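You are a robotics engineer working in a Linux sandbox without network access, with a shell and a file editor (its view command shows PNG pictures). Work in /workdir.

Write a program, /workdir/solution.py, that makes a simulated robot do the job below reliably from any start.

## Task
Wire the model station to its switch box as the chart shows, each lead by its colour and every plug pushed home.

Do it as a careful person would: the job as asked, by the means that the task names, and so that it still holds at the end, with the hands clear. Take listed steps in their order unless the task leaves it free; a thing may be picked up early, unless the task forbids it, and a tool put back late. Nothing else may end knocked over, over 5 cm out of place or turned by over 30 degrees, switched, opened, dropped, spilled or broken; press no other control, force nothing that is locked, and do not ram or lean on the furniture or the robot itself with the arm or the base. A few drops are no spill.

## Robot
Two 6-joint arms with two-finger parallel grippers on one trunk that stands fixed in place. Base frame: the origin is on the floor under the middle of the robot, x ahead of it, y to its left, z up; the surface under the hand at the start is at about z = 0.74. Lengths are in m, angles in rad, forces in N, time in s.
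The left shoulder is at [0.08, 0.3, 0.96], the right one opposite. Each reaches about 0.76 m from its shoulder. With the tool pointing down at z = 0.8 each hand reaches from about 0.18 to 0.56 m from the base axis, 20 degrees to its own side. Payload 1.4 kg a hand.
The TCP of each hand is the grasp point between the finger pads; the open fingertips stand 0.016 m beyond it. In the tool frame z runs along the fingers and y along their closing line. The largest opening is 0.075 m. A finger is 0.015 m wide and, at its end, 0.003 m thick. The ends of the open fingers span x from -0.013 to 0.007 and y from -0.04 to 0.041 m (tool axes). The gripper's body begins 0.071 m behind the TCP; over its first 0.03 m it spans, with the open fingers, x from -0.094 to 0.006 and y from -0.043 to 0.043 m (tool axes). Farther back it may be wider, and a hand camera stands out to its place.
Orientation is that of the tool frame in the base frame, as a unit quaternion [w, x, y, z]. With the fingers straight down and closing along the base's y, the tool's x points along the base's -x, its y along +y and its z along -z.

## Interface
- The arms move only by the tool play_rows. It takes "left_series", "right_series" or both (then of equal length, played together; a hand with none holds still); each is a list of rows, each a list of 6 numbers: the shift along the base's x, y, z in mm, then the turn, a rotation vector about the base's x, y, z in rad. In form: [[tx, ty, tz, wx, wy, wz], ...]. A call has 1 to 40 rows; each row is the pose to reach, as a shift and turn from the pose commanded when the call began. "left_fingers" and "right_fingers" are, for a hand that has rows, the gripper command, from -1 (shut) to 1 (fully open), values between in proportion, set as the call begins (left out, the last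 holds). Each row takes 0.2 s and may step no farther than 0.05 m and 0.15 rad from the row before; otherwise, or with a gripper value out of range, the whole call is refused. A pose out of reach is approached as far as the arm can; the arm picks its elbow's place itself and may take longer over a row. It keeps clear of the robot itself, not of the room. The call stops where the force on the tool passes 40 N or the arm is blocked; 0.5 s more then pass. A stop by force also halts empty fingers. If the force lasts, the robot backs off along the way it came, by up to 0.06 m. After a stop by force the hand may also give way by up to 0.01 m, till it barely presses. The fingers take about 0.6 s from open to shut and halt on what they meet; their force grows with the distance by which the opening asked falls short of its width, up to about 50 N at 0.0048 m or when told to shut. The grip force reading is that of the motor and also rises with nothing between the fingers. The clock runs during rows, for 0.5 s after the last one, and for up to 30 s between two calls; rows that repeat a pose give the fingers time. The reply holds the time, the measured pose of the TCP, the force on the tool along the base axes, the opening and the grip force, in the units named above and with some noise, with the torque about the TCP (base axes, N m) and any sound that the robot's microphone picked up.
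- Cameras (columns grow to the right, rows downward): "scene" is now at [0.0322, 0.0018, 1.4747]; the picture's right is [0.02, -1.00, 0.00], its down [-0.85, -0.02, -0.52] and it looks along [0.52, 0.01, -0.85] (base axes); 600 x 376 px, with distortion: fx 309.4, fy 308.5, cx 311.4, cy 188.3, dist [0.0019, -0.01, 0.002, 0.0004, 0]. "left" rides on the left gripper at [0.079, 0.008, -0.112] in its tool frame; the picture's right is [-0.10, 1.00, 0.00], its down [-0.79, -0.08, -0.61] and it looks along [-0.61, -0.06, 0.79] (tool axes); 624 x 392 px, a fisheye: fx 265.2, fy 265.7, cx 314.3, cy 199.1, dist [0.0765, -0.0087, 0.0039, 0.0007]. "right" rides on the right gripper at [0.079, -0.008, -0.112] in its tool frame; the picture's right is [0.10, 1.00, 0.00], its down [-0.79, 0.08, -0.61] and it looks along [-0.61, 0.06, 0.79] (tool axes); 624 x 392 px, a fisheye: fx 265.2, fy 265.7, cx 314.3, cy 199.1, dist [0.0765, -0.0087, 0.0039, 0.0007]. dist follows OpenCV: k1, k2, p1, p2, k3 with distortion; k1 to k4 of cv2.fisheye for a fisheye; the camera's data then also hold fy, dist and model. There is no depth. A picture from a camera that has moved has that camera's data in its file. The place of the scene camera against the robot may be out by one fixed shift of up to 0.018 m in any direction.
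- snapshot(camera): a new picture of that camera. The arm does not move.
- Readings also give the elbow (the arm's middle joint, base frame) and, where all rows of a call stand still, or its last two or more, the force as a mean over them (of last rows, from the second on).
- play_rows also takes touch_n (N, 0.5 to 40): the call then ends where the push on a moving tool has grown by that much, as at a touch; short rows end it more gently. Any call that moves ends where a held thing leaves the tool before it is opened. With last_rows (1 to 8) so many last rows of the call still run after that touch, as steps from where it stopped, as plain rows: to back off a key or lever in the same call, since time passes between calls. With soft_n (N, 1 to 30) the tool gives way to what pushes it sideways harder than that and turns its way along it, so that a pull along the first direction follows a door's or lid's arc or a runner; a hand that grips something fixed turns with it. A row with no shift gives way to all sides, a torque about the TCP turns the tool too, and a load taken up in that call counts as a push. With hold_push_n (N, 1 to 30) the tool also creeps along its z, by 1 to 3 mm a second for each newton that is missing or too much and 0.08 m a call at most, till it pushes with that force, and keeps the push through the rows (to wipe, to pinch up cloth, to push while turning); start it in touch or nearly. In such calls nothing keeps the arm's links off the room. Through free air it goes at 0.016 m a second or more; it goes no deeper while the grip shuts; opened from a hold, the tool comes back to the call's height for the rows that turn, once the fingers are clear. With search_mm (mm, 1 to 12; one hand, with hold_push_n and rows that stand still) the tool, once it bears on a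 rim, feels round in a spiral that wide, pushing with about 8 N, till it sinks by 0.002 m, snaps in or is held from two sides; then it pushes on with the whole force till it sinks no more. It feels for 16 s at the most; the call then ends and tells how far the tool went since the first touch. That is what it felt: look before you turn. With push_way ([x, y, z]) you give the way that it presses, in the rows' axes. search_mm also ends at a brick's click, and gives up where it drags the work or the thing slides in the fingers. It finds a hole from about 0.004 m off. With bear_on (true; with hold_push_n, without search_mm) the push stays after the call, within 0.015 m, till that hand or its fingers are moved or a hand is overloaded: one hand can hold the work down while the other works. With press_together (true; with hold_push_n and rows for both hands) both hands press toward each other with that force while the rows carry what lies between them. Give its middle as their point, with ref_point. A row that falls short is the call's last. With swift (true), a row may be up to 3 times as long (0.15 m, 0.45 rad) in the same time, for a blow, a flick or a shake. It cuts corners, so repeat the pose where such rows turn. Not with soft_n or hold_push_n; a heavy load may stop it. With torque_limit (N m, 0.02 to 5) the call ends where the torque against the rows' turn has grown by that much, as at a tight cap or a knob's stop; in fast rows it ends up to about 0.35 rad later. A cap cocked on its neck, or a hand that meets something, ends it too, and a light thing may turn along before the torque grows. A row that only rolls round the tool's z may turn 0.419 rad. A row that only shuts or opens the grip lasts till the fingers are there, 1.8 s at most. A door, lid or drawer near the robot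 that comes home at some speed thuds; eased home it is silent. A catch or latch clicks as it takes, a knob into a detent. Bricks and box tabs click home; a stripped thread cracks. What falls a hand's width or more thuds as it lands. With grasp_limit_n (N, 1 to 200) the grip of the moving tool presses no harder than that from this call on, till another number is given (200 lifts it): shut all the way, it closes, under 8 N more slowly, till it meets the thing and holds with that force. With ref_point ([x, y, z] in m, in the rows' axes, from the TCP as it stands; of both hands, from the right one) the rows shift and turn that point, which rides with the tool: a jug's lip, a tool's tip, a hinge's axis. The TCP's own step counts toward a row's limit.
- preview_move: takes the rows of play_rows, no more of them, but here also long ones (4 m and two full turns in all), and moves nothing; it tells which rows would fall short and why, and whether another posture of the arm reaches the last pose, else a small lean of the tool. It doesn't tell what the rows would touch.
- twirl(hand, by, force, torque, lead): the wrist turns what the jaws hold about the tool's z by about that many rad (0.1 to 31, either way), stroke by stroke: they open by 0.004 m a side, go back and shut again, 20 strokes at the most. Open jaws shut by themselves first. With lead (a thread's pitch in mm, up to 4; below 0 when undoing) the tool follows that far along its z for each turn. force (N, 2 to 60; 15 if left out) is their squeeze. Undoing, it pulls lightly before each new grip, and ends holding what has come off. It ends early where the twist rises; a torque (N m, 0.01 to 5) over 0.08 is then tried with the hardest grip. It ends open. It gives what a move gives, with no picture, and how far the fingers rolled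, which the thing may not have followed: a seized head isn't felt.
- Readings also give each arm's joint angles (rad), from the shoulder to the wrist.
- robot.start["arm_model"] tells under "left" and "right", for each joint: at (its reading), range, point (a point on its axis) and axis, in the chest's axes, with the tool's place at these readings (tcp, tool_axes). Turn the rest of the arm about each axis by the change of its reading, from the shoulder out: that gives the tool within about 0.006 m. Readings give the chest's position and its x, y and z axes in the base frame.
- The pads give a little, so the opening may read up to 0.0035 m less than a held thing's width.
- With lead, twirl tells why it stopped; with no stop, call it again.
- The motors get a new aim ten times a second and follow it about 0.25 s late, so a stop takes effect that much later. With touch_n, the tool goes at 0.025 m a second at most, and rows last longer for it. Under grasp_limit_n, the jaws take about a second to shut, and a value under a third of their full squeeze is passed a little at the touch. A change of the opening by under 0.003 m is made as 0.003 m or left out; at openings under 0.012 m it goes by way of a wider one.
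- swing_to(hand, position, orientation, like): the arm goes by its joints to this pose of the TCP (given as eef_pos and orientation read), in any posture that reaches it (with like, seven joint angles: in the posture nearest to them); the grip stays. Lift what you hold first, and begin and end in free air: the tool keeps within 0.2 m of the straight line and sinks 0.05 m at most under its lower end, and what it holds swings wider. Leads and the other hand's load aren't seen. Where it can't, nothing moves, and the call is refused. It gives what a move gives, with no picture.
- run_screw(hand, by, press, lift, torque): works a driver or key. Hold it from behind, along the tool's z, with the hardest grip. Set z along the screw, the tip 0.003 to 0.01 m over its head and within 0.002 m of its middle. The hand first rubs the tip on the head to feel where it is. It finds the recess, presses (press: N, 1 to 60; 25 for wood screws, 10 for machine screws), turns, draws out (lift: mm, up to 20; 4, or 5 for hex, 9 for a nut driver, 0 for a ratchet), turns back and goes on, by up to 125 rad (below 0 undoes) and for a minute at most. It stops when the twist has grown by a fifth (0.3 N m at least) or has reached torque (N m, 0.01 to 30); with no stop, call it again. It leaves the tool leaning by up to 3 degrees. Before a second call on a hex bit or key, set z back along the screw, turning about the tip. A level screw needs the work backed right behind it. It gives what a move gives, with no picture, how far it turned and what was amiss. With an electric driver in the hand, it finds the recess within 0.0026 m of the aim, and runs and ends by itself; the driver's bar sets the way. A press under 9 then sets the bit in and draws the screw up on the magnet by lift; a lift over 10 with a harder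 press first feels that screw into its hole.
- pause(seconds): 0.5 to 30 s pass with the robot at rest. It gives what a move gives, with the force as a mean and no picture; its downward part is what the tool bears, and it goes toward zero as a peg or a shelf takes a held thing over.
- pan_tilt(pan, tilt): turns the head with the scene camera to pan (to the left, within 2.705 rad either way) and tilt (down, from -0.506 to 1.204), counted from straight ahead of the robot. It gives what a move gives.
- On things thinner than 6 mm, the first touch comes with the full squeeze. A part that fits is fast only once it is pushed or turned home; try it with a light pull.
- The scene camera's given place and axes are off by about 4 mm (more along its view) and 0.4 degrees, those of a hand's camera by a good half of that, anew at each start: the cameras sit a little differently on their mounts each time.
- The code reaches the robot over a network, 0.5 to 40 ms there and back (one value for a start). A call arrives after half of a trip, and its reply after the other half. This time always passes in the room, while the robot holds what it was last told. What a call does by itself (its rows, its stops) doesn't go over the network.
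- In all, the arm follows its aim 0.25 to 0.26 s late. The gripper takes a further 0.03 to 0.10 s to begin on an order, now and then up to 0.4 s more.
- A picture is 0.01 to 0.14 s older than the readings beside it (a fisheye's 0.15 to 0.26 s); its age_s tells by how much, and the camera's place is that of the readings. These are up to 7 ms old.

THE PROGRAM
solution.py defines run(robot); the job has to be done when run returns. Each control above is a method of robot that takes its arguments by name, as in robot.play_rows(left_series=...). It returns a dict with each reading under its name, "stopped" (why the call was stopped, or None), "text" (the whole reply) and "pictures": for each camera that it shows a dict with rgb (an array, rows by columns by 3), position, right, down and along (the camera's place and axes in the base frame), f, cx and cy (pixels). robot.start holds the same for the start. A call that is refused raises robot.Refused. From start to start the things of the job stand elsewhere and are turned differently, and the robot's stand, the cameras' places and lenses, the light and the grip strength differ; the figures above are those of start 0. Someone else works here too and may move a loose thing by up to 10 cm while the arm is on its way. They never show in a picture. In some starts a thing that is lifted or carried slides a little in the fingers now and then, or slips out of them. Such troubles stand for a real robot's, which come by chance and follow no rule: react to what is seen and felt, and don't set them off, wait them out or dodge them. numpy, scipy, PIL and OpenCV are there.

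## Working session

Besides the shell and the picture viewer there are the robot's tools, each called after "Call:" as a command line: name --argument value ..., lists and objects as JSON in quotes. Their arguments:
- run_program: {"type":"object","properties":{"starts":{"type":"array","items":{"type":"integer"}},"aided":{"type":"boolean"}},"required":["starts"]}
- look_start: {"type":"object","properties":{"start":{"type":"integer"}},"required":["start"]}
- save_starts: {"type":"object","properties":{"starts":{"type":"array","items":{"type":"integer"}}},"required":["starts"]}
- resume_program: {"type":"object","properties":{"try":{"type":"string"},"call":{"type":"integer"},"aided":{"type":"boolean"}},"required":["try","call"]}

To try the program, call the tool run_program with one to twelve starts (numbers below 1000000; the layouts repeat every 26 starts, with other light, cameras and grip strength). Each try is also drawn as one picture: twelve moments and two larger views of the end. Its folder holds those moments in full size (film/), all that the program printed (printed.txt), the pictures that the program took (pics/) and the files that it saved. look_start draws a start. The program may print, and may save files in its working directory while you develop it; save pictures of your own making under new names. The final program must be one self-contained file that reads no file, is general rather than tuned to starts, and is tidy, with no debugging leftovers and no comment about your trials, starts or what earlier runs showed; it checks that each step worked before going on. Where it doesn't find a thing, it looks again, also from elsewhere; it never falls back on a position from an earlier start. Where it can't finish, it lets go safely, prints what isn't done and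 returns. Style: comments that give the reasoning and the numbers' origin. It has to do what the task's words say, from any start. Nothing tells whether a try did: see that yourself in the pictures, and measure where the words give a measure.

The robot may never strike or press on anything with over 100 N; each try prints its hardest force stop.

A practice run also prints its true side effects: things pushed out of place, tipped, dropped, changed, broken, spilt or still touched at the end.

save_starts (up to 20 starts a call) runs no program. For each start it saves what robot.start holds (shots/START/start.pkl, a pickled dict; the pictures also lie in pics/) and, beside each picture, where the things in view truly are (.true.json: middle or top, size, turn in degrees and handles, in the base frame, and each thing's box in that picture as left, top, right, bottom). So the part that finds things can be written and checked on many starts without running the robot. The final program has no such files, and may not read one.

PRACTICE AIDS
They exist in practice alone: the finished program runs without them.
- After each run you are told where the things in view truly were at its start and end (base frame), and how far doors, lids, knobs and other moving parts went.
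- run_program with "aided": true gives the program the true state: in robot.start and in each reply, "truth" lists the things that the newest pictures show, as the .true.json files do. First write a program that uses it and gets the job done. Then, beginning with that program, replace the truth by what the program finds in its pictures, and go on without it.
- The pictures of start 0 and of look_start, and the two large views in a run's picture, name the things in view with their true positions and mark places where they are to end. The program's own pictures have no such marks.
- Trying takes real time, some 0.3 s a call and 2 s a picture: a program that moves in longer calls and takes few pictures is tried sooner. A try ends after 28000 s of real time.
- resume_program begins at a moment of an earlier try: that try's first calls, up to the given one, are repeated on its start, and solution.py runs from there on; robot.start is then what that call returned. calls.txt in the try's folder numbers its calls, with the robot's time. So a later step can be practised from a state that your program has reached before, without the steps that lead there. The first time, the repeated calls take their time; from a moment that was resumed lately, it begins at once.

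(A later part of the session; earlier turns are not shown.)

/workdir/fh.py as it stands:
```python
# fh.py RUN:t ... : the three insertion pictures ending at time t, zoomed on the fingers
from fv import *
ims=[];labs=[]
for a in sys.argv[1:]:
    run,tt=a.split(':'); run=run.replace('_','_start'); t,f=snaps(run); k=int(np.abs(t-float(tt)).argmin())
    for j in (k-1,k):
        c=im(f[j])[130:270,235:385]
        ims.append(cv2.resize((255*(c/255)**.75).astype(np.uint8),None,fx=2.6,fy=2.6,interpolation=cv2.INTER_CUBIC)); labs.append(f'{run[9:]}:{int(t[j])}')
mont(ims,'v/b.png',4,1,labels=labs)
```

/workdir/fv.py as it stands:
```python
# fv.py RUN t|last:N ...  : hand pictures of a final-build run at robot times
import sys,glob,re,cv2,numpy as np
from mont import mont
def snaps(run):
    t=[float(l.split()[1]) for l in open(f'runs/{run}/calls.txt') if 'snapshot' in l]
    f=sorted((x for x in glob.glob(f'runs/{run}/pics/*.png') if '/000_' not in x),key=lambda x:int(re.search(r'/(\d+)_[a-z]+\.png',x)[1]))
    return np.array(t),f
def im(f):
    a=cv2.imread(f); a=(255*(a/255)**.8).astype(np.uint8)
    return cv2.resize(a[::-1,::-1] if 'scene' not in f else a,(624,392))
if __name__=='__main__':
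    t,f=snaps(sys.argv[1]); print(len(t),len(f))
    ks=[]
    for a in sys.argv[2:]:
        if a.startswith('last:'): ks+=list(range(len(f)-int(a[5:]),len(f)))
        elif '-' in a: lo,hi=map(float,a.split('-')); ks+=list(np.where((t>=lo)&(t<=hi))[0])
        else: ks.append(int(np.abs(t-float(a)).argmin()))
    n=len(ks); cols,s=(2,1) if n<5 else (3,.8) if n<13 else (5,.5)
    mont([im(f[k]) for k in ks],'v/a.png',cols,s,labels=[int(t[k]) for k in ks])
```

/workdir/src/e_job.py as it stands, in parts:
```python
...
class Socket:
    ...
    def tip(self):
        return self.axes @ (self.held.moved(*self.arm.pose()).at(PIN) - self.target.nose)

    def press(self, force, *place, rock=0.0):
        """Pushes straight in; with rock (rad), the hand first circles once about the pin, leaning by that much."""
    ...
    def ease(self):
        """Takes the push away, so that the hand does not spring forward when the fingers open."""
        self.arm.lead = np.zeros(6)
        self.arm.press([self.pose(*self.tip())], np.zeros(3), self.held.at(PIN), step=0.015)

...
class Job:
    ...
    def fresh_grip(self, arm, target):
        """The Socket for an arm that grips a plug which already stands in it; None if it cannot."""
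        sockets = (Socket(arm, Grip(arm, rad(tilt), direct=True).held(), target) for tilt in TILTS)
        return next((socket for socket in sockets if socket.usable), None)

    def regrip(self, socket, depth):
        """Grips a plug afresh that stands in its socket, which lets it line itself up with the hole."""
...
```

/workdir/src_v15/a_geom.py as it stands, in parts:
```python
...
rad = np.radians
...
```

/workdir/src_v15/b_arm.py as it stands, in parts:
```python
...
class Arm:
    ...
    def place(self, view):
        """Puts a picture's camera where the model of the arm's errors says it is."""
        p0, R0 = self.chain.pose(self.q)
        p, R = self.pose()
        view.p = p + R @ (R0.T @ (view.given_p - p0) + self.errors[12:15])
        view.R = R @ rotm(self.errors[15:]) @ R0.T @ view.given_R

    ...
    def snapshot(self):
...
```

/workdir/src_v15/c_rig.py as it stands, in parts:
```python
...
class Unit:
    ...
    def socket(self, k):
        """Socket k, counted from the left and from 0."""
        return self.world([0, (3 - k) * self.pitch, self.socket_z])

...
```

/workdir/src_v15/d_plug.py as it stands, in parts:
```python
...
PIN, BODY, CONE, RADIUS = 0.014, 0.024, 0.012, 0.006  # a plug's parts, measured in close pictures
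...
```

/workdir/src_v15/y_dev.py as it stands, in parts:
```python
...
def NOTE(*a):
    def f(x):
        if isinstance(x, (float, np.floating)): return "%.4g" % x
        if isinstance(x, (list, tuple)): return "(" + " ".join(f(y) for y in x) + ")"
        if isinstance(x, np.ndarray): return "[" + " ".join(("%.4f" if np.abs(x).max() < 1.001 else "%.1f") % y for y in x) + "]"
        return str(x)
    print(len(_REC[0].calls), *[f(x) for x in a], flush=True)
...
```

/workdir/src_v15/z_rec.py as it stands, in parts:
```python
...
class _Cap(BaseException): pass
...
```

View /workdir/v/c.png

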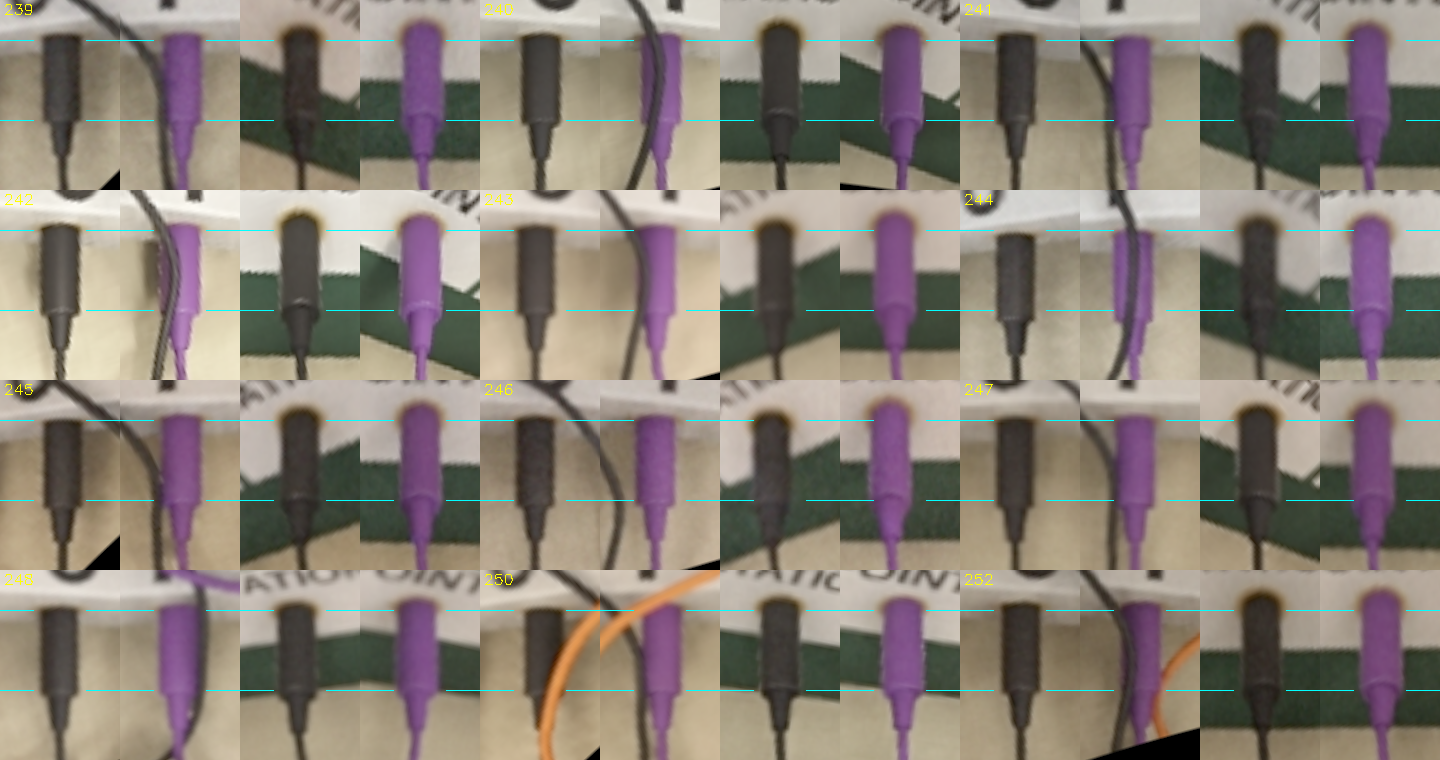

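View /workdir/v/d.png

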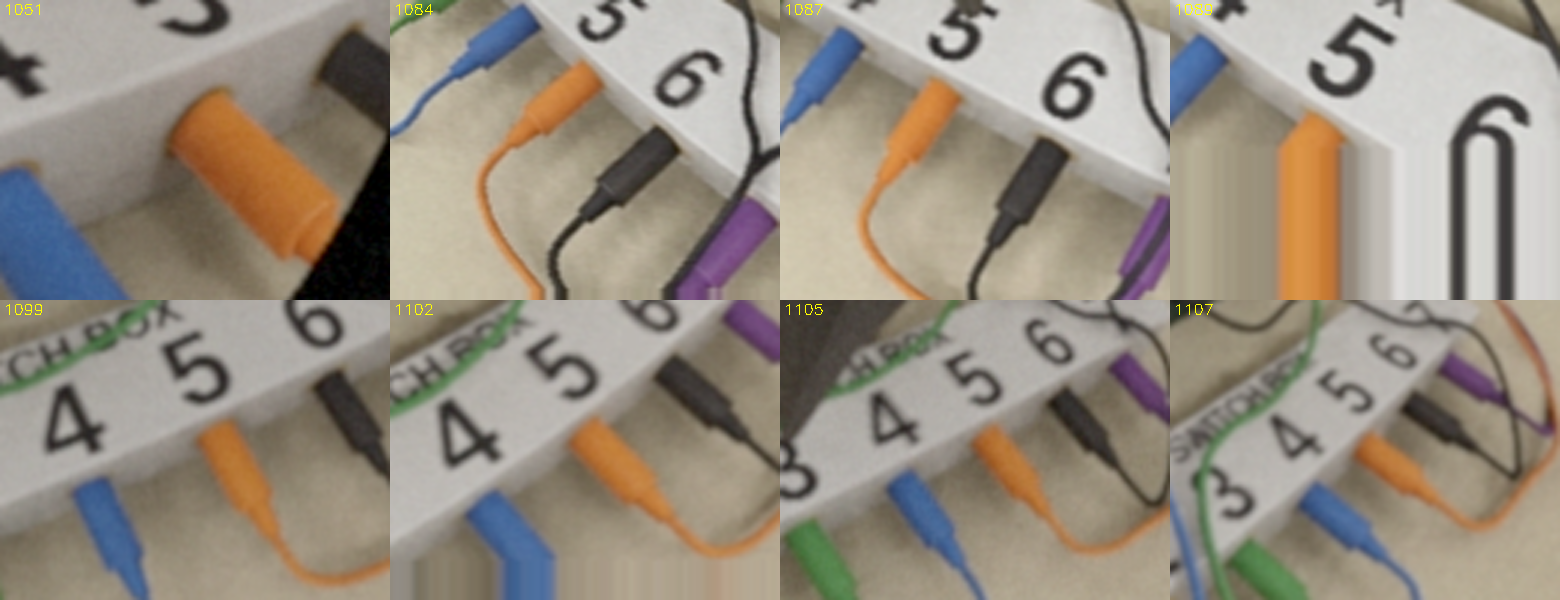

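View /workdir/v/b.png

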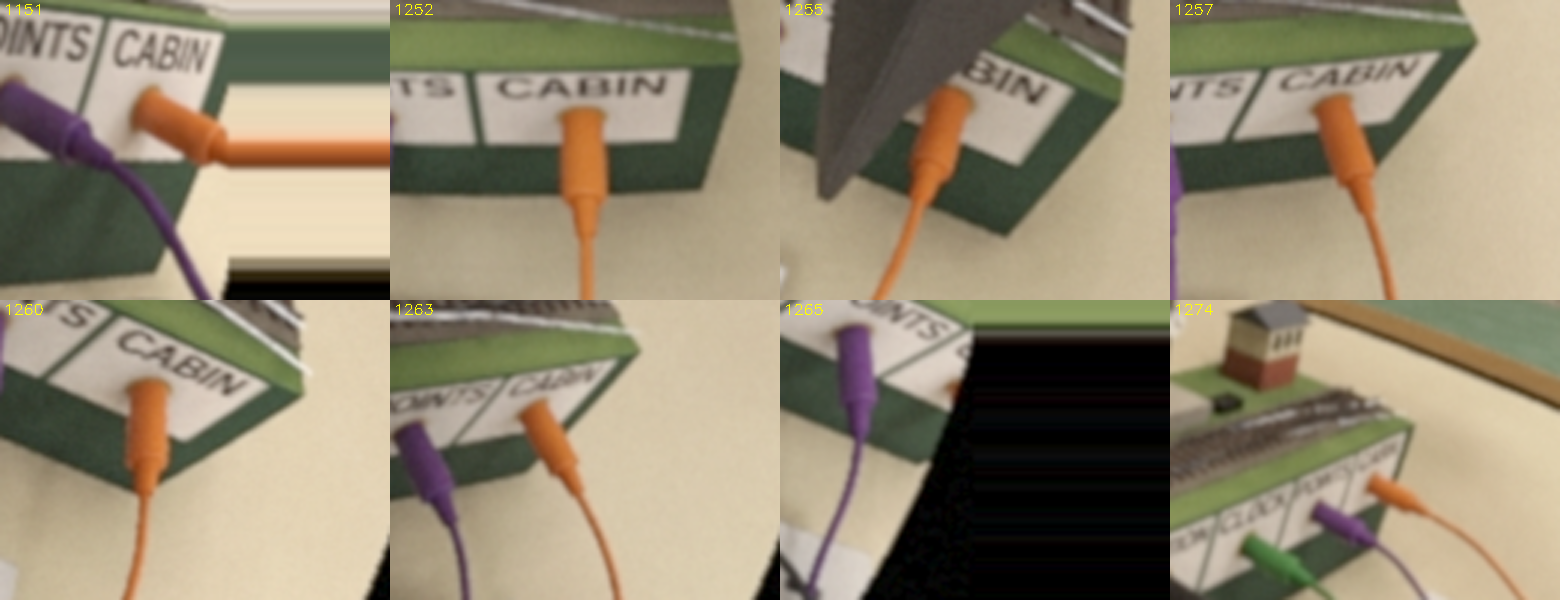

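```bash
cd /workdir && cat t112.py; python t112.py 047; python t112.py 045; python t112.py 038 | head -3; grep -n -A22 "grip (orange 0)" runs/022_start114/dev.txt | grep -E "push|eased|poke|nose" | tail -12
```

```text
# insertion durations from calls.txt + pics json
from fv import *
import json
for d in sorted(glob.glob(f'runs/{sys.argv[1]}_start*')):
    run=d.split('/')[1]; t,f=snaps(run)
    L=[l.split() for l in open(d+'/calls.txt')]; idx=[i for i,l in enumerate(L) if l[3]=='snapshot']
    P=[np.array(json.load(open(x[:-3]+'json'))['position']) for x in f]
    out=[]
    for k in range(2,min(len(idx),len(P))-1):
        if idx[k-1]-idx[k-2]==6 and idx[k]-idx[k-1]==6:
            n=idx[k+1]-idx[k]
            out.append(str(n)+(f'@{int(t[k])}' if n>45 else ''))
    print(run,' '.join(out))
047_start239 15 14 15 14 15 16 16 14 14 15 16 15 16 15
047_start240 15 46@211 15 26 14 16 15 14 14 14 16 14 15 16
047_start241 14 16 14 16 16 15 15 16 16 14 16 14 16 15
047_start242 27 15 15 42 14 17 14 15 15 16 14 16 14 16
047_start243 15 15 14 14 16 33 16 15 16 14 16 15 103@1151 15
047_start244 15 14 14 15 15 15 15 14 26 16 14 14 15 17
047_start245 16 16 15 15 36 15 14 14 16 15 14 16 14 15
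047_start246 16 15 15 14 15 15 14 16 24 26 148@1027 15 14 14 15
047_start247 14 14 16 24 14 17 14 16 16 14 14 15 14 17
047_start248 25 15 14 15 14 15 16 16 14 14 14 17 32 64@1151
047_start250 27 14 27 14 16 16 43 29 29 14 35 23 28 15
047_start252 16 14 14 15 15 15 15 14 14 15 14 16 14 14
045_start223 14 15 16 15 16 15 26 16 15 15 14 16 15 15
045_start227 27 15 33 15 15 16 15 16 28 16 41 14 15 15
045_start229 14 15 15 14 16 15 14 14 16 26 146@1054 14 16 16 15
045_start230 16 14 16 14 16 17 14 16 14 16 16 16 14 17
045_start231 31 14 15 14 16 15 14 15 15 15 15 25 14 16
045_start232 15 16 36 15 15 15 14 16 15 14 14 15 30 16
045_start233 16 16 14 16 14 15 16 14 25 14 34 15 146@1147 17
045_start234 15 14 15 15 16 15 16 24 16 14 14 15 15 16
045_start235 16 15 14 15 15 17 15 16 18 14 15 16 24 17
045_start236 15 16 15 15 14 17 15 16 15 15 16 17 14 15
045_start237 16 14 16 14 16 15 14 15 14 16 14 16 26 17
045_start238 14 15 14 16 15 15 14 16 14 15 15 15 14 15
038_start201 27 16 32 15 15 17 35 28 29 15 82@1152 15 32 15
038_start204 15 25 15 14 15 17 27 14 14 15 14 14 15 16
038_start205 15 14 15 15 14 18 16 16 14 15 16 17 14 16
229-336 nose [-0.0206 0.0000 0.0168] [-0.0186 -0.0000 0.0134] 0 True 
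230-349 poke [0.0000 0.0000] [-0.8839 0.2960 0.1793] [6.1 -3.1 -0.8] [10.4 -4.1 -0.5] 1.779 [-10.5 -1.8 0.6]
231-350 push 11 21 [11.4 -4.5 -0.6] [-10.2 0.8 1.7]  
232-351 push 14 21 [11.9 -5.2 -0.4] [-12.3 1.6 0.0]  
233-352 push 14 21 [15.2 -5.0 0.1] [-10.2 5.0 1.2] : snap rock
234-354 eased [15.0 -2.1 -0.5] 0.0112 : snap 1.6
```

```bash
cd /workdir && python fh.py 045_229:1054 047_246:1027 045_233:1147 047_243:1151 047_248:1151 047_240:211
```

```text
(no output)
```

View /workdir/v/b.png

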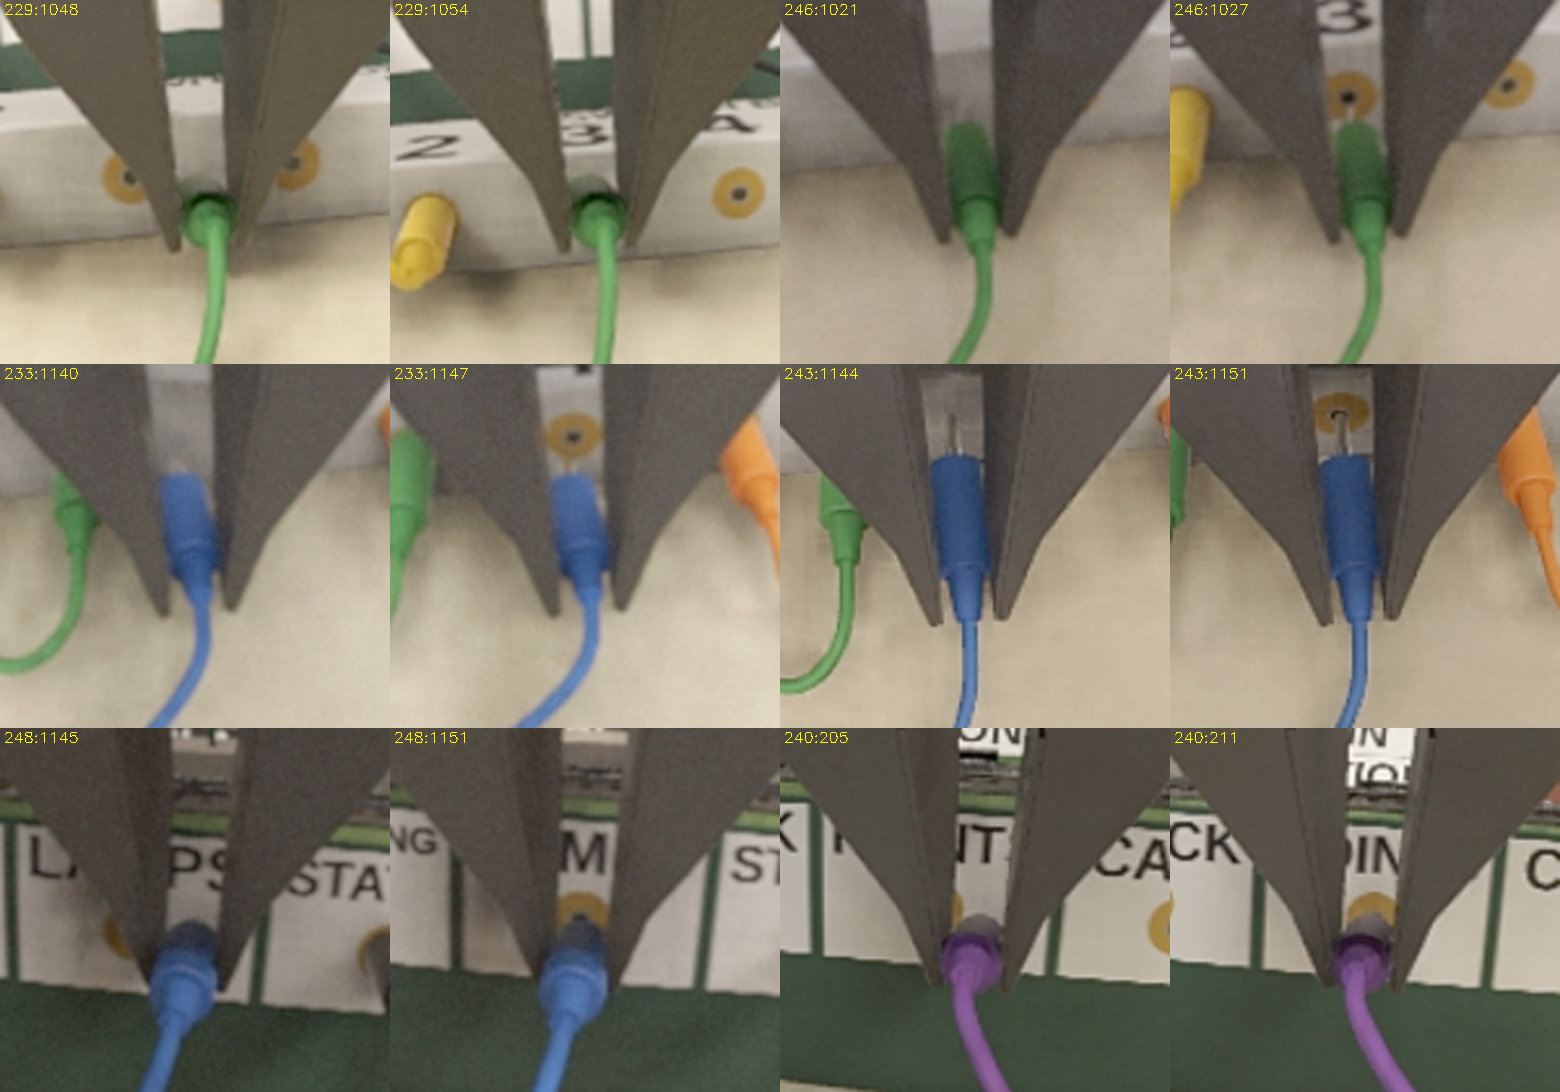

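```bash
cd /workdir && cat b.sh; cat > src/x6.py <<'EOF'


def _hook(cls, name):
    f = getattr(cls, name)
    def g(self, *a, **k):
        r = f(self, *a, **k)
        if _ON:
            arm = a[0] if cls is Job else self.arm
            t = arm.robot.snapshot(camera=arm.side).get("truth") or []
            NOTE("TRUE", name, a[:1] if cls is not Job else "", k, [x["centre"] for x in t if "orange plug" in x["name"]], self.tip() * 1000 if cls is not Job else "", arm.force)
        return r
    setattr(cls, name, g)
_ON = []
_hook(Socket, "press"); _hook(Socket, "ease"); _hook(Job, "let_go")
_ph = Job.push_home
def _push_home(self, place, socket):
    if place[0] == "orange": _ON.append(1)
    _ph(self, place, socket)
    _ON.clear()
    if place == ("orange", 1): raise _Cap()
Job.push_home = _push_home
EOF
cat src/a_geom.py src/b_arm.py src/c_rig.py src/d_plug.py src/e_job.py src/y_dev.py src/x6.py src/z_rec.py > solution.py; python -m py_compile solution.py
```

```text
#!/bin/bash
./build.sh src/e_job.py "$@" src/y_dev.py src/z_rec.py
```

Call:
run_program --starts '[244,248,201]' --aided true

```text
start 244: the program ran to its end; ended at 522 s after 393 calls; force stops 0; side effects: none; picture: runs/049_start244/film.png
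truly, at the start (base frame, m): red lead middle [0.3, 0.518, 0.743]; red plug middle [0.283, 0.427, 0.746], turned 176.0 degrees; red plug middle [0.323, 0.428, 0.746], turned 8.0 degrees; yellow lead middle [0.457, 0.514, 0.743]; yellow plug middle [0.402, 0.44, 0.746], turned -20.0 degrees; yellow plug middle [0.438, 0.424, 0.746], turned 137.0 degrees; green lead middle [0.533, 0.493, 0.743]; green plug middle [0.488, 0.413, 0.746], turned 156.0 degrees; green plug middle [0.526, 0.402, 0.746], turned 157.0 degrees; blue lead middle [0.686, 0.496, 0.743]; blue plug middle [0.672, 0.405, 0.746], turned 7.0 degrees; blue plug middle [0.711, 0.407, 0.746], turned 32.0 degrees; orange lead middle [0.419, -0.385, 0.743]; orange plug middle [0.397, -0.296, 0.746], turned 3.0 degrees; orange plug middle [0.438, -0.295, 0.746], turned -145.0 degrees; black lead middle [0.437, -0.306, 0.747]
truly, at the end (base frame, m): red lead middle [0.3, 0.518, 0.743]; red plug middle [0.283, 0.427, 0.746], turned 176.0 degrees; red plug middle [0.323, 0.428, 0.746], turned 8.0 degrees; yellow lead middle [0.457, 0.514, 0.743]; yellow plug middle [0.402, 0.44, 0.746], turned -20.0 degrees; yellow plug middle [0.438, 0.424, 0.746], turned 137.0 degrees; green lead middle [0.533, 0.493, 0.743]; green plug middle [0.488, 0.413, 0.746], turned 156.0 degrees; green plug middle [0.526, 0.402, 0.746], turned 157.0 degrees; blue lead middle [0.686, 0.496, 0.743]; blue plug middle [0.672, 0.405, 0.746], turned 7.0 degrees; blue plug middle [0.711, 0.407, 0.746], turned 32.0 degrees; orange lead middle [0.395, -0.035, 0.764]; orange plug middle [0.409, 0.058, 0.758], turned 87.0 degrees; orange plug middle [0.514, -0.086, 0.798], turned 84.0 degrees; black lead middle [0.424, 0.02, 0.778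]
!CAP

start 248: the program ran to its end; ended at 576 s after 424 calls; force stops 0; side effects: none; picture: runs/049_start248/film.png
truly, at the start (base frame, m): red lead middle [0.227, 0.232, 0.743]; red plug middle [0.229, 0.14, 0.746], turned -173.0 degrees; red plug middle [0.268, 0.149, 0.746], turned 19.0 degrees; yellow lead middle [0.318, 0.203, 0.743]; yellow plug middle [0.354, 0.118, 0.746], turned 40.0 degrees; yellow plug middle [0.387, 0.141, 0.746], turned -164.0 degrees; green lead middle [0.481, 0.307, 0.743]; green plug middle [0.443, 0.223, 0.746], turned 161.0 degrees; green plug middle [0.482, 0.215, 0.746], turned 162.0 degrees; blue lead middle [0.606, 0.318, 0.743]; blue plug middle [0.557, 0.24, 0.746], turned -16.0 degrees; blue plug middle [0.594, 0.226, 0.746], turned 8.0 degrees; orange lead middle [0.223, -0.37, 0.743]; orange plug middle [0.228, -0.279, 0.746], turned -11.0 degrees; orange plug middle [0.266, -0.289, 0.746], turned -5.0 degrees; black lead middle [0.473, -0.413, 0.743]
truly, at the end (base frame, m): red lead middle [0.227, 0.232, 0.743]; red plug middle [0.229, 0.14, 0.746], turned -173.0 degrees; red plug middle [0.268, 0.149, 0.746], turned 19.0 degrees; yellow lead middle [0.318, 0.203, 0.743]; yellow plug middle [0.354, 0.118, 0.746], turned 40.0 degrees; yellow plug middle [0.387, 0.141, 0.746], turned -164.0 degrees; green lead middle [0.481, 0.307, 0.743]; green plug middle [0.443, 0.223, 0.746], turned 161.0 degrees; green plug middle [0.482, 0.215, 0.746], turned 162.0 degrees; blue lead middle [0.606, 0.318, 0.743]; blue plug middle [0.557, 0.24, 0.746], turned -16.0 degrees; blue plug middle [0.594, 0.226, 0.746], turned 8.0 degrees; orange lead middle [0.345, -0.234, 0.779]; orange plug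 middle [0.464, -0.286, 0.798], turned -89.0 degrees; orange plug middle [0.359, -0.142, 0.758], turned -85.0 degrees; black lead middle [0.375, -0.184, 0.777]
!CAP

start 201: the program ran to its end; ended at 636 s after 453 calls; force stops 0; side effects: none; picture: runs/049_start201/film.png
truly, at the start (base frame, m): red lead middle [0.243, 0.25, 0.743]; red plug middle [0.195, 0.171, 0.746], turned 155.0 degrees; red plug middle [0.233, 0.158, 0.746], turned -13.0 degrees; yellow lead middle [0.36, 0.377, 0.743]; yellow plug middle [0.306, 0.302, 0.746], turned -10.0 degrees; yellow plug middle [0.343, 0.286, 0.746], turned 166.0 degrees; green lead middle [0.335, 0.287, 0.743]; green plug middle [0.286, 0.21, 0.746], turned 148.0 degrees; green plug middle [0.323, 0.196, 0.746], turned 103.0 degrees; blue lead middle [0.448, 0.36, 0.743]; blue plug middle [0.441, 0.268, 0.746], turned 12.0 degrees; blue plug middle [0.48, 0.273, 0.746], turned 36.0 degrees; orange lead middle [0.26, -0.505, 0.743]; orange plug middle [0.236, -0.416, 0.746], turned 10.0 degrees; orange plug middle [0.276, -0.414, 0.746], turned 10.0 degrees; black lead middle [0.362, -0.427, 0.743]
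truly, at the end (base frame, m): red lead middle [0.243, 0.25, 0.743]; red plug middle [0.195, 0.171, 0.746], turned 155.0 degrees; red plug middle [0.233, 0.158, 0.746], turned -13.0 degrees; yellow lead middle [0.36, 0.377, 0.743]; yellow plug middle [0.306, 0.302, 0.746], turned -10.0 degrees; yellow plug middle [0.343, 0.286, 0.746], turned 166.0 degrees; green lead middle [0.335, 0.287, 0.743]; green plug middle [0.286, 0.21, 0.746], turned 148.0 degrees; green plug middle [0.323, 0.196, 0.746], turned 103.0 degrees; blue lead middle [0.448, 0.36, 0.743]; blue plug middle [0.441, 0.268, 0.746], turned 12.0 degrees; blue plug middle [0.48, 0.273, 0.746], turned 36.0 degrees; orange lead middle [0.301, -0.164, 0.775]; orange plug middle [0.414, -0.236, 0.798], turned 90.0 degrees; orange plug middle [0.308, -0.092, 0.758], turned -82.0 degrees; black lead middle [0.315, -0.125, 0.772]
!CAP
```

```bash
cd /workdir && cp final_v15.py solution.py; for s in 244 248 201; do echo == $s; awk '/grip \(orange 0\)/{f=1} f' runs/049_start$s/dev.txt | grep -E "TRUE|push|eased|nose|poke" | cut -c1-190; done
```

```text
== 244
316 nose [-0.0200 0.0000 0.0152] [-0.0197 0.0005 0.0144] 0 True (([0.3950 0.0740 0.7580] 90) ([0.3750 -0.1470 0.7460] 90))
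329 poke [-0.0000 -0.0000] [-0.8006 0.1235 0.2873] [6.9 -0.8 -0.4] [8.9 -1.5 -0.3] 1.429 [-9.9 -2.1 0.3]
331 TRUE press (11) {'rock': 0} ((0.405 0.058 0.758) (0.375 -0.147 0.746)) [9.9 -2.0 -0.2] [-11.1 1.8 0.2]
331 push 11 21 [9.9 -2.0 -0.2] [-11.1 1.8 0.2]  
333 TRUE press (14) {'rock': 0} ((0.409 0.058 0.758) (0.375 -0.147 0.746)) [13.4 -2.5 0.0] [-15.0 -0.7 0.1]
333 push 14 21 [13.4 -2.5 0.0] [-15.0 -0.7 0.1] : snap 
335 TRUE press (18) {} ((0.409 0.058 0.758) (0.375 -0.147 0.746)) [13.5 -3.5 0.1] [-20.7 -2.1 0.4]
337 TRUE ease () {} ((0.409 0.058 0.758) (0.375 -0.147 0.746)) [13.5 0.2 -0.5] [0.9 2.4 -0.1]
337 eased [13.5 0.2 -0.5] 0.0111 : snap 3.4
340 TRUE let_go  {} ((0.409 0.058 0.758) (0.375 -0.147 0.746))  [-0.8000 -0.3000 -0.9000]
371 nose [-0.0105 0.0000 0.0220] [-0.0103 0.0003 0.0221] 0 True (([0.4090 0.0580 0.7580] 90) ([0.5000 -0.0720 0.7970] 89))
384 poke [-0.0000 -0.0000] [-0.8 -1.0 0.1] [7.0 -1.0 0.5] [11.9 -1.4 0.7] 0.7272 [-8.7 0.0 -2.4]
386 TRUE press (11) {'rock': 0} ((0.409 0.058 0.758) (0.514 -0.086 0.798)) [14.4 -1.9 0.6] [-10.5 -0.3 0.0]
386 push 11 19 [14.4 -1.9 0.6] [-10.5 -0.3 0.0] : snap 
388 TRUE press (15) {} ((0.409 0.058 0.758) (0.514 -0.086 0.798)) [14.5 -2.6 0.9] [-16.8 -0.5 1.0]
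390 TRUE ease () {} ((0.409 0.058 0.758) (0.514 -0.086 0.798)) [14.0 -0.2 0.1] [1.3 1.2 0.4]
390 eased [14.0 -0.2 0.1] 0.0107 : snap 6.6
393 TRUE let_go  {} ((0.409 0.058 0.758) (0.514 -0.086 0.798))  [3.0 2.9 -3.8]
== 248
348 nose [-0.0199 -0.0000 0.0180] [-0.0198 0.0005 0.0171] 0 True (([0.2540 -0.2940 0.7460] 90) ([0.3450 -0.1270 0.7580] 90))
361 poke [-0.0000 -0.0000] [0.1775 0.6712 0.4419] [7.5 -0.9 0.5] [10.4 -1.6 0.5] 0.7752 [-9.7 -0.6 -0.1]
363 TRUE press (11) {'rock': 0} ((0.253 -0.294 0.746) (0.359 -0.142 0.758)) [14.1 -2.3 0.8] [-11.6 -0.5 -2.3]
363 push 11 18 [14.1 -2.3 0.8] [-11.6 -0.5 -2.3] : snap 
365 TRUE press (15) {} ((0.253 -0.294 0.746) (0.359 -0.142 0.758)) [14.8 -2.9 0.6] [-17.5 -0.4 2.0]
367 TRUE ease () {} ((0.253 -0.294 0.746) (0.359 -0.142 0.758)) [13.7 0.3 0.3] [1.7 1.3 -1.6]
367 eased [13.7 0.3 0.3] 0.0109 : snap 7.3
370 TRUE let_go  {} ((0.253 -0.294 0.746) (0.359 -0.142 0.758))  [0.1000 0.9000 -0.2000]
402 nose [-0.0088 -0.0000 0.0219] [-0.0086 0.0002 0.0207] 0 True (([0.4500 -0.2700 0.7970] 90) ([0.3590 -0.1420 0.7580] 90))
415 poke [-0.0000 -0.0000] [-0.4207 -0.8295 0.3615] [4.5 -0.2 0.5] [9.7 0.1 0.7] 0.2936 [-9.1 -0.9 -0.4]
417 TRUE press (11) {'rock': 0} ((0.464 -0.286 0.798) (0.359 -0.142 0.758)) [14.3 -0.7 0.7] [-7.7 -0.8 -2.2]
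417 push 11 17 [14.3 -0.7 0.7] [-7.7 -0.8 -2.2] : snap 
419 TRUE press (15) {} ((0.464 -0.286 0.798) (0.359 -0.142 0.758)) [14.5 -1.2 0.5] [-17.5 -0.7 -0.5]
421 TRUE ease () {} ((0.464 -0.286 0.798) (0.359 -0.142 0.758)) [14.2 -0.6 0.4] [1.3 0.5 -0.4]
421 eased [14.2 -0.6 0.4] 0.0109 : snap 4.6
424 TRUE let_go  {} ((0.464 -0.286 0.798) (0.359 -0.142 0.758))  [0.2 -0.1 -1.2]
== 201
374 nose [-0.0247 0.0000 0.0098] [-0.0249 0.0005 0.0092] 0 True (([0.3070 -0.3290 0.7460] 90) ([0.2950 -0.0770 0.7590] 90))
387 poke [-0.0000 -0.0000] [-0.0666 -0.5610 -0.4437] [7.8 -0.8 -0.3] [9.9 -1.7 -0.2] 1.586 [-10.4 -1.2 0.4]
389 TRUE press (11) {'rock': 0} ((0.308 -0.329 0.746) (0.305 -0.093 0.758)) [10.8 -2.0 -0.1] [-13.1 -0.1 0.0]
389 push 11 21 [10.8 -2.0 -0.1] [-13.1 -0.1 0.0]  
391 TRUE press (14) {'rock': 0} ((0.308 -0.329 0.746) (0.308 -0.092 0.758)) [13.8 -2.3 0.0] [-14.0 -1.0 1.6]
391 push 14 21 [13.8 -2.3 0.0] [-14.0 -1.0 1.6] : snap 
393 TRUE press (18) {} ((0.308 -0.329 0.746) (0.308 -0.092 0.758)) [14.0 -3.1 0.1] [-19.6 -1.4 1.5]
395 TRUE ease () {} ((0.307 -0.329 0.746) (0.308 -0.092 0.758)) [12.8 -0.3 -0.1] [1.6 1.7 -1.7]
395 eased [12.8 -0.3 -0.1] 0.0109 : snap 2.4
398 TRUE let_go  {} ((0.307 -0.329 0.746) (0.308 -0.092 0.758))  [0.2000 0.6000 -1.0000]
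429 nose [-0.0114 0.0000 0.0206] [-0.0118 0.0002 0.0203] 0 True (([0.4000 -0.2220 0.7970] 89) ([0.3080 -0.0920 0.7580] 90))
442 poke [-0.0000 -0.0000] [-1.3 0.7 -1.5] [3.8 -0.1 0.4] [7.6 -0.5 0.6] 0.2621 [-5.0 -0.8 -4.6]
444 TRUE press (11) {'rock': 0} ((0.409 -0.236 0.798) (0.308 -0.092 0.758)) [9.7 -0.5 0.2] [-13.0 -0.7 0.2]
444 push 11 17 [9.7 -0.5 0.2] [-13.0 -0.7 0.2]  
446 TRUE press (14) {'rock': 0} ((0.413 -0.236 0.798) (0.308 -0.092 0.758)) [13.0 -0.7 0.4] [-13.7 -1.0 -1.3]
446 push 14 17 [13.0 -0.7 0.4] [-13.7 -1.0 -1.3] : snap 
448 TRUE press (17) {} ((0.414 -0.236 0.798) (0.308 -0.092 0.758)) [14.2 -0.7 0.4] [-17.9 -0.2 -0.7]
450 TRUE ease () {} ((0.414 -0.236 0.798) (0.308 -0.092 0.758)) [13.9 0.7 0.0] [0.4000 -0.1000 -0.8000]
450 eased [13.9 0.7 0.0] 0.0109 : snap 6.4
453 TRUE let_go  {} ((0.414 -0.236 0.798) (0.308 -0.092 0.758))  [-0.6000 0.0000 -1.0000]
```

```bash
cd /workdir && cat t100.py | head -20; grep -B2 -A1 "STOP" runs/037_*/dev.txt runs/023_*/dev.txt runs/022_*/dev.txt | cut -c6-200 | head -90
```

```text
from dv import *
for d in sorted(glob.glob(f'runs/{sys.argv[1]}_*')):
    j,C,L=job_at(d[5:])
    for i,(n,k,r) in enumerate(C):
        if r.get('stopped') or 'out of reach' in r.get('text',''):
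            s='left' if 'left_series' in k or k.get('hand')=='left' else 'right'
            rows=k.get(s+'_series',[[0]*6])
            prev=next(c[2] for c in C[i-1::-1] if s+'_eef_pos' in c[2])
            print(d[-3:],i,n[:5],s[0],str(r['stopped'])[:40],'rows',len(rows),np.round(rows[-1][:3]),'from',np.round(prev[s+'_eef_pos'],3),'at',np.round(r[s+'_eef_pos'],3),'loc',j.rig.box.local(np.array(r[s+'_eef_pos'])).round(3),np.round(r[s+'_force']))
037_start1033/dev.txt-284 plug [0.3808 -0.3147 0.7466] [-28.8 4.7] -0.3905 0.6606 
037_start1033/dev.txt-291 down [-0.8979 0.1254 0.3246] [-1.3 -0.2 6.0]
037_start1033/dev.txt:STOP 292 ['stopped in row 3 (right hand): the force on the tool passed its limit at 40 N (the readings are from after the stop); the commanded pose is now the measured one']
037_start1033/dev.txt-294 held [-0.0083 0.0000 0.0222] [-0.7620 0.0000 0.6476] 0.0106

037_start199/dev.txt-385 plug [0.3240 0.2376 0.7445] [-84.1 1.7] -1.894 0.8262 
037_start199/dev.txt-392 down [-1.4 -0.5 1.0] [-0.1 0.8 7.6]
037_start199/dev.txt:STOP 393 ['stopped in row 2 (left hand): the force on the tool passed its limit at 40 N (the readings are from after the stop); the commanded pose is now the measured one']
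037_start199/dev.txt-395 held [-0.0106 0.0000 0.0213] [-0.8189 0.0000 0.5740] 0.0109

037_start199/dev.txt-780 push 17 20 [14.4 -1.0 -0.9] [-18.4 2.0 0.2]  rock
037_start199/dev.txt-781 push 20 20 [14.3 -1.6 -1.0] [-21.4 1.2 -0.2]  
037_start199/dev.txt:STOP 782 ['stopped in row 2 (left hand): the force on the tool passed its limit at 40 N (the readings are from after the stop); the commanded pose is now the measured one']
037_start199/dev.txt-!782 green1: the arm was stopped

037_start200/dev.txt-499 held [-0.0229 0.0000 0.0104] [-0.9929 0.0000 -0.1192] 0.011
037_start200/dev.txt-499 bed (orange 1) ([0.4225 -0.3996 0.7460] -39.04) 0.3983
037_start200/dev.txt:STOP 503 ["right hand out of reach, approached as far as the arm can: row 2 (row 2: the arm would meet the robot's body; short by 0.009 m and 0.0 rad)"]
037_start200/dev.txt-!503 orange0: the arm was stopped

037_start200/dev.txt-!1493 black1: the plug cannot be reached
037_start200/dev.txt-black plug in station socket STATION: the plug cannot be reached
037_start200/dev.txt:STOP 1494 ["right hand out of reach, approached as far as the arm can: row 11 (row 11: the arm would meet the robot's body; short by 0.005 m and 0.017 rad)"]
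037_start200/dev.txt-!1494 black1: the arm was stopped

023_start131/dev.txt-470 plug [0.2838 0.2420 0.7445] [-59.8 5.1] -2.55 0.8858 
023_start131/dev.txt-477 down [-0.1 0.0 1.3] [-5.0 3.6 15.7]
023_start131/dev.txt:STOP 478 ['stopped in row 1 (left hand): the force on the tool passed its limit at 40 N (the readings are from after the stop); the commanded pose is now the measured one']
023_start131/dev.txt-480 held [-0.0096 -0.0000 0.0215] [-0.8165 -0.0000 0.5773] 0.0108

023_start132/dev.txt-383 plug [0.3653 -0.1564 0.7459] [106.7 5.1] -1.183 0.9468 
023_start132/dev.txt-390 down [1.8 0.9 1.1] [1.7 0.8 4.6]
023_start132/dev.txt:STOP 391 ['stopped in row 2 (right hand): the force on the tool passed its limit at 40 N (the readings are from after the stop); the commanded pose is now the measured one']
023_start132/dev.txt-393 held [-0.0100 0.0000 0.0211] [-0.8213 -0.0000 0.5706] 0.0109

023_start134/dev.txt-491 plug [0.3436 0.2568 0.7457] [-65.7 4.7] -1.257 0.9492 
023_start134/dev.txt-498 down [1.4 -0.2 1.7] [-0.9 0.9 6.8]
023_start134/dev.txt:STOP 499 ['stopped in row 3 (left hand): the force on the tool passed its limit at 40 N (the readings are from after the stop); the commanded pose is now the measured one']
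023_start134/dev.txt-501 held [-0.0092 0.0000 0.0214] [-0.8155 0.0000 0.5787] 0.0108

023_start137/dev.txt-238 plug [0.4716 -0.2567 0.7449] [-32.8 5.2] -2.138 0.8539 
023_start137/dev.txt-245 down [1.1 0.3 2.7] [-3.3 0.2 6.8]
023_start137/dev.txt:STOP 247 ['stopped in row 2 (right hand): the force on the tool passed its limit at 40 N (the readings are from after the stop); the commanded pose is now the measured one']
023_start137/dev.txt-!247 black1: the arm was stopped

023_start137/dev.txt-466 plug [0.3396 0.2207 0.7459] [134.5 -4.4] -0.9956 0.8536 
023_start137/dev.txt-473 down [-0.8 0.1 1.9] [-3.7 1.9 11.7]
023_start137/dev.txt:STOP 474 ['stopped in row 3 (left hand): the force on the tool passed its limit at 40 N (the readings are from after the stop); the commanded pose is now the measured one']
023_start137/dev.txt-476 held [0.0140 0.0000 0.0052] [0.8100 0.0000 -0.5864] 0.0106

023_start139/dev.txt-774 plug [0.4033 0.2358 0.7464] [42.3 1.2] 0.1682 0.9095 
023_start139/dev.txt-781 down [-0.5 -0.1 2.4] [-2.8 1.4 7.5]
023_start139/dev.txt:STOP 782 ['stopped in row 3 (left hand): the force on the tool passed its limit at 40 N (the readings are from after the stop); the commanded pose is now the measured one']
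023_start139/dev.txt-784 held [-0.0095 0.0000 0.0223] [-0.8163 0.0000 0.5776] 0.0106

023_start141/dev.txt-501 plug [0.4106 0.2183 0.7453] [12.6 5.0] -1.707 0.9404 
023_start141/dev.txt-508 down [2.1 -0.3 3.3] [-3.0 0.4 8.0]
023_start141/dev.txt:STOP 509 ['stopped in row 2 (left hand): the force on the tool passed its limit at 40 N (the readings are from after the stop); the commanded pose is now the measured one']
023_start141/dev.txt-511 held [-0.0041 0.0000 0.0217] [-0.8058 0.0000 0.5921] 0.0107

023_start143/dev.txt-286 plug [0.2968 -0.1265 0.7462] [64.9 3.8] -0.5422 0.9134 
023_start143/dev.txt-293 down [-0.6985 -0.4498 0.2101] [0.3 1.0 3.8]
023_start143/dev.txt:STOP 295 ['stopped in row 2 (right hand): the force on the tool passed its limit at 40 N (the readings are from after the stop); the commanded pose is now the measured one']
023_start143/dev.txt-!295 orange0: the arm was stopped

023_start143/dev.txt-470 plug [0.3226 0.3347 0.7458] [45.3 5.6] -1.295 0.9513 
023_start143/dev.txt-477 down [-1.9 0.2 3.4] [-7.8 -1.3 20.8]
023_start143/dev.txt:STOP 478 ['stopped in row 1 (left hand): the force on the tool passed its limit at 40 N (the readings are from after the stop); the commanded pose is now the measured one']
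023_start143/dev.txt-480 held [-0.0090 0.0000 0.0235] [-0.8160 0.0000 0.5781] 0.0108

023_start145/dev.txt-61 plug [0.2844 -0.2656 0.7464] [62.1 3.9] -0.4394 0.951 
023_start145/dev.txt-68 down [-0.2 0.4 1.2] [-2.6 -2.1 9.1]
023_start145/dev.txt:STOP 69 ['stopped in row 4 (right hand): the force on the tool passed its limit at 46 N (the readings are from after the stop); the commanded pose is now the measured one']
023_start145/dev.txt-71 held [-0.0072 0.0000 0.0192] [-0.8157 0.0000 0.5785] 0.0105

023_start145/dev.txt-389 plug [0.2528 -0.2684 0.7463] [-71.8 5.2] -0.8157 0.9434 
023_start145/dev.txt-396 down [0.9 0.1 2.3] [-1.1 0.6 10.1]
023_start145/dev.txt:STOP 397 ['stopped in row 1 (right hand): the force on the tool passed its limit at 40 N (the readings are from after the stop); the commanded pose is now the measured one']
023_start145/dev.txt-399 held [-0.0086 0.0000 0.0219] [-0.8119 0.0000 0.5838] 0.0107

023_start145/dev.txt-443 plug [0.3241 0.1755 0.7460] [-55.2 4.5] -0.9564 0.9727 
023_start145/dev.txt-450 down [-0.3 1.1 1.0] [-2.6 0.2 6.9]
023_start145/dev.txt:STOP 451 ['stopped in row 3 (left hand): the force on the tool passed its limit at 40 N (the readings are from after the stop); the commanded pose is now the measured one']
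023_start145/dev.txt-453 held [-0.0090 0.0000 0.0191] [-0.8200 0.0000 0.5723] 0.0109

023_start145/dev.txt-903 plug [0.3750 0.1858 0.7449] [42.7 4.5] -2.007 0.9829 
023_start145/dev.txt-910 down [1.0 0.6 1.9] [-2.2 0.4 5.3]
023_start145/dev.txt:STOP 911 ['stopped in row 2 (left hand): the force on the tool passed its limit at 40 N (the readings are from after the stop); the commanded pose is now the measured one']
023_start145/dev.txt-913 held [-0.0096 0.0000 0.0213] [-0.8187 -0.0000 0.5743] 0.0105
```

```bash
cd /workdir && cat > src/x7.py <<'EOF'

_push = Job.push
def _push2(self, place, socket):
    force = _push(self, place, socket)
    if place == ("orange", 0):
        centre = socket.tip()[1:]
        socket.press(14, PIN + 0.001, *centre)
        socket.press(14, PIN + 0.001, *centre, rock=rad(2))
        socket.press(18, PIN + 0.001, *centre, rock=rad(3))
        socket.ease()
        again = self.fresh_grip(socket.arm, socket.target)
        self.regrip(again, min(socket.tip()[0], PIN - 0.001))
        _push(self, place, again)
        raise _Cap()
    return force
Job.push = _push2
EOF
cat src/a_geom.py src/b_arm.py src/c_rig.py src/d_plug.py src/e_job.py src/y_dev.py src/x6.py src/x7.py src/z_rec.py > solution.py; python -m py_compile solution.py
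```

```text
(no output)
```

Call:
run_program --starts '[201]' --aided true

```text
start 201: the program ran to its end; ended at 591 s after 414 calls; force stops 0; side effects: halt orange lead b is still touched; halt black lead is still touched; picture: runs/050_start201/film.png
truly, at the start (base frame, m): red lead middle [0.243, 0.25, 0.743]; red plug middle [0.195, 0.171, 0.746], turned 155.0 degrees; red plug middle [0.233, 0.158, 0.746], turned -13.0 degrees; yellow lead middle [0.36, 0.377, 0.743]; yellow plug middle [0.306, 0.302, 0.746], turned -10.0 degrees; yellow plug middle [0.343, 0.286, 0.746], turned 166.0 degrees; green lead middle [0.335, 0.287, 0.743]; green plug middle [0.286, 0.21, 0.746], turned 148.0 degrees; green plug middle [0.323, 0.196, 0.746], turned 103.0 degrees; blue lead middle [0.448, 0.36, 0.743]; blue plug middle [0.441, 0.268, 0.746], turned 12.0 degrees; blue plug middle [0.48, 0.273, 0.746], turned 36.0 degrees; orange lead middle [0.26, -0.505, 0.743]; orange plug middle [0.236, -0.416, 0.746], turned 10.0 degrees; orange plug middle [0.276, -0.414, 0.746], turned 10.0 degrees; black lead middle [0.362, -0.427, 0.743]
truly, at the end (base frame, m): red lead middle [0.243, 0.25, 0.743]; red plug middle [0.195, 0.171, 0.746], turned 155.0 degrees; red plug middle [0.233, 0.158, 0.746], turned -13.0 degrees; yellow lead middle [0.36, 0.377, 0.743]; yellow plug middle [0.306, 0.302, 0.746], turned -10.0 degrees; yellow plug middle [0.343, 0.286, 0.746], turned 166.0 degrees; green lead middle [0.335, 0.287, 0.743]; green plug middle [0.286, 0.21, 0.746], turned 148.0 degrees; green plug middle [0.323, 0.196, 0.746], turned 103.0 degrees; blue lead middle [0.448, 0.36, 0.743]; blue plug middle [0.441, 0.268, 0.746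], turned 12.0 degrees; blue plug middle [0.48, 0.273, 0.746], turned 36.0 degrees; orange lead middle [0.279, -0.187, 0.754]; orange plug middle [0.309, -0.33, 0.746], turned 24.0 degrees; orange plug middle [0.309, -0.092, 0.758], turned 86.0 degrees; black lead middle [0.315, -0.126, 0.771]
!CAP
```

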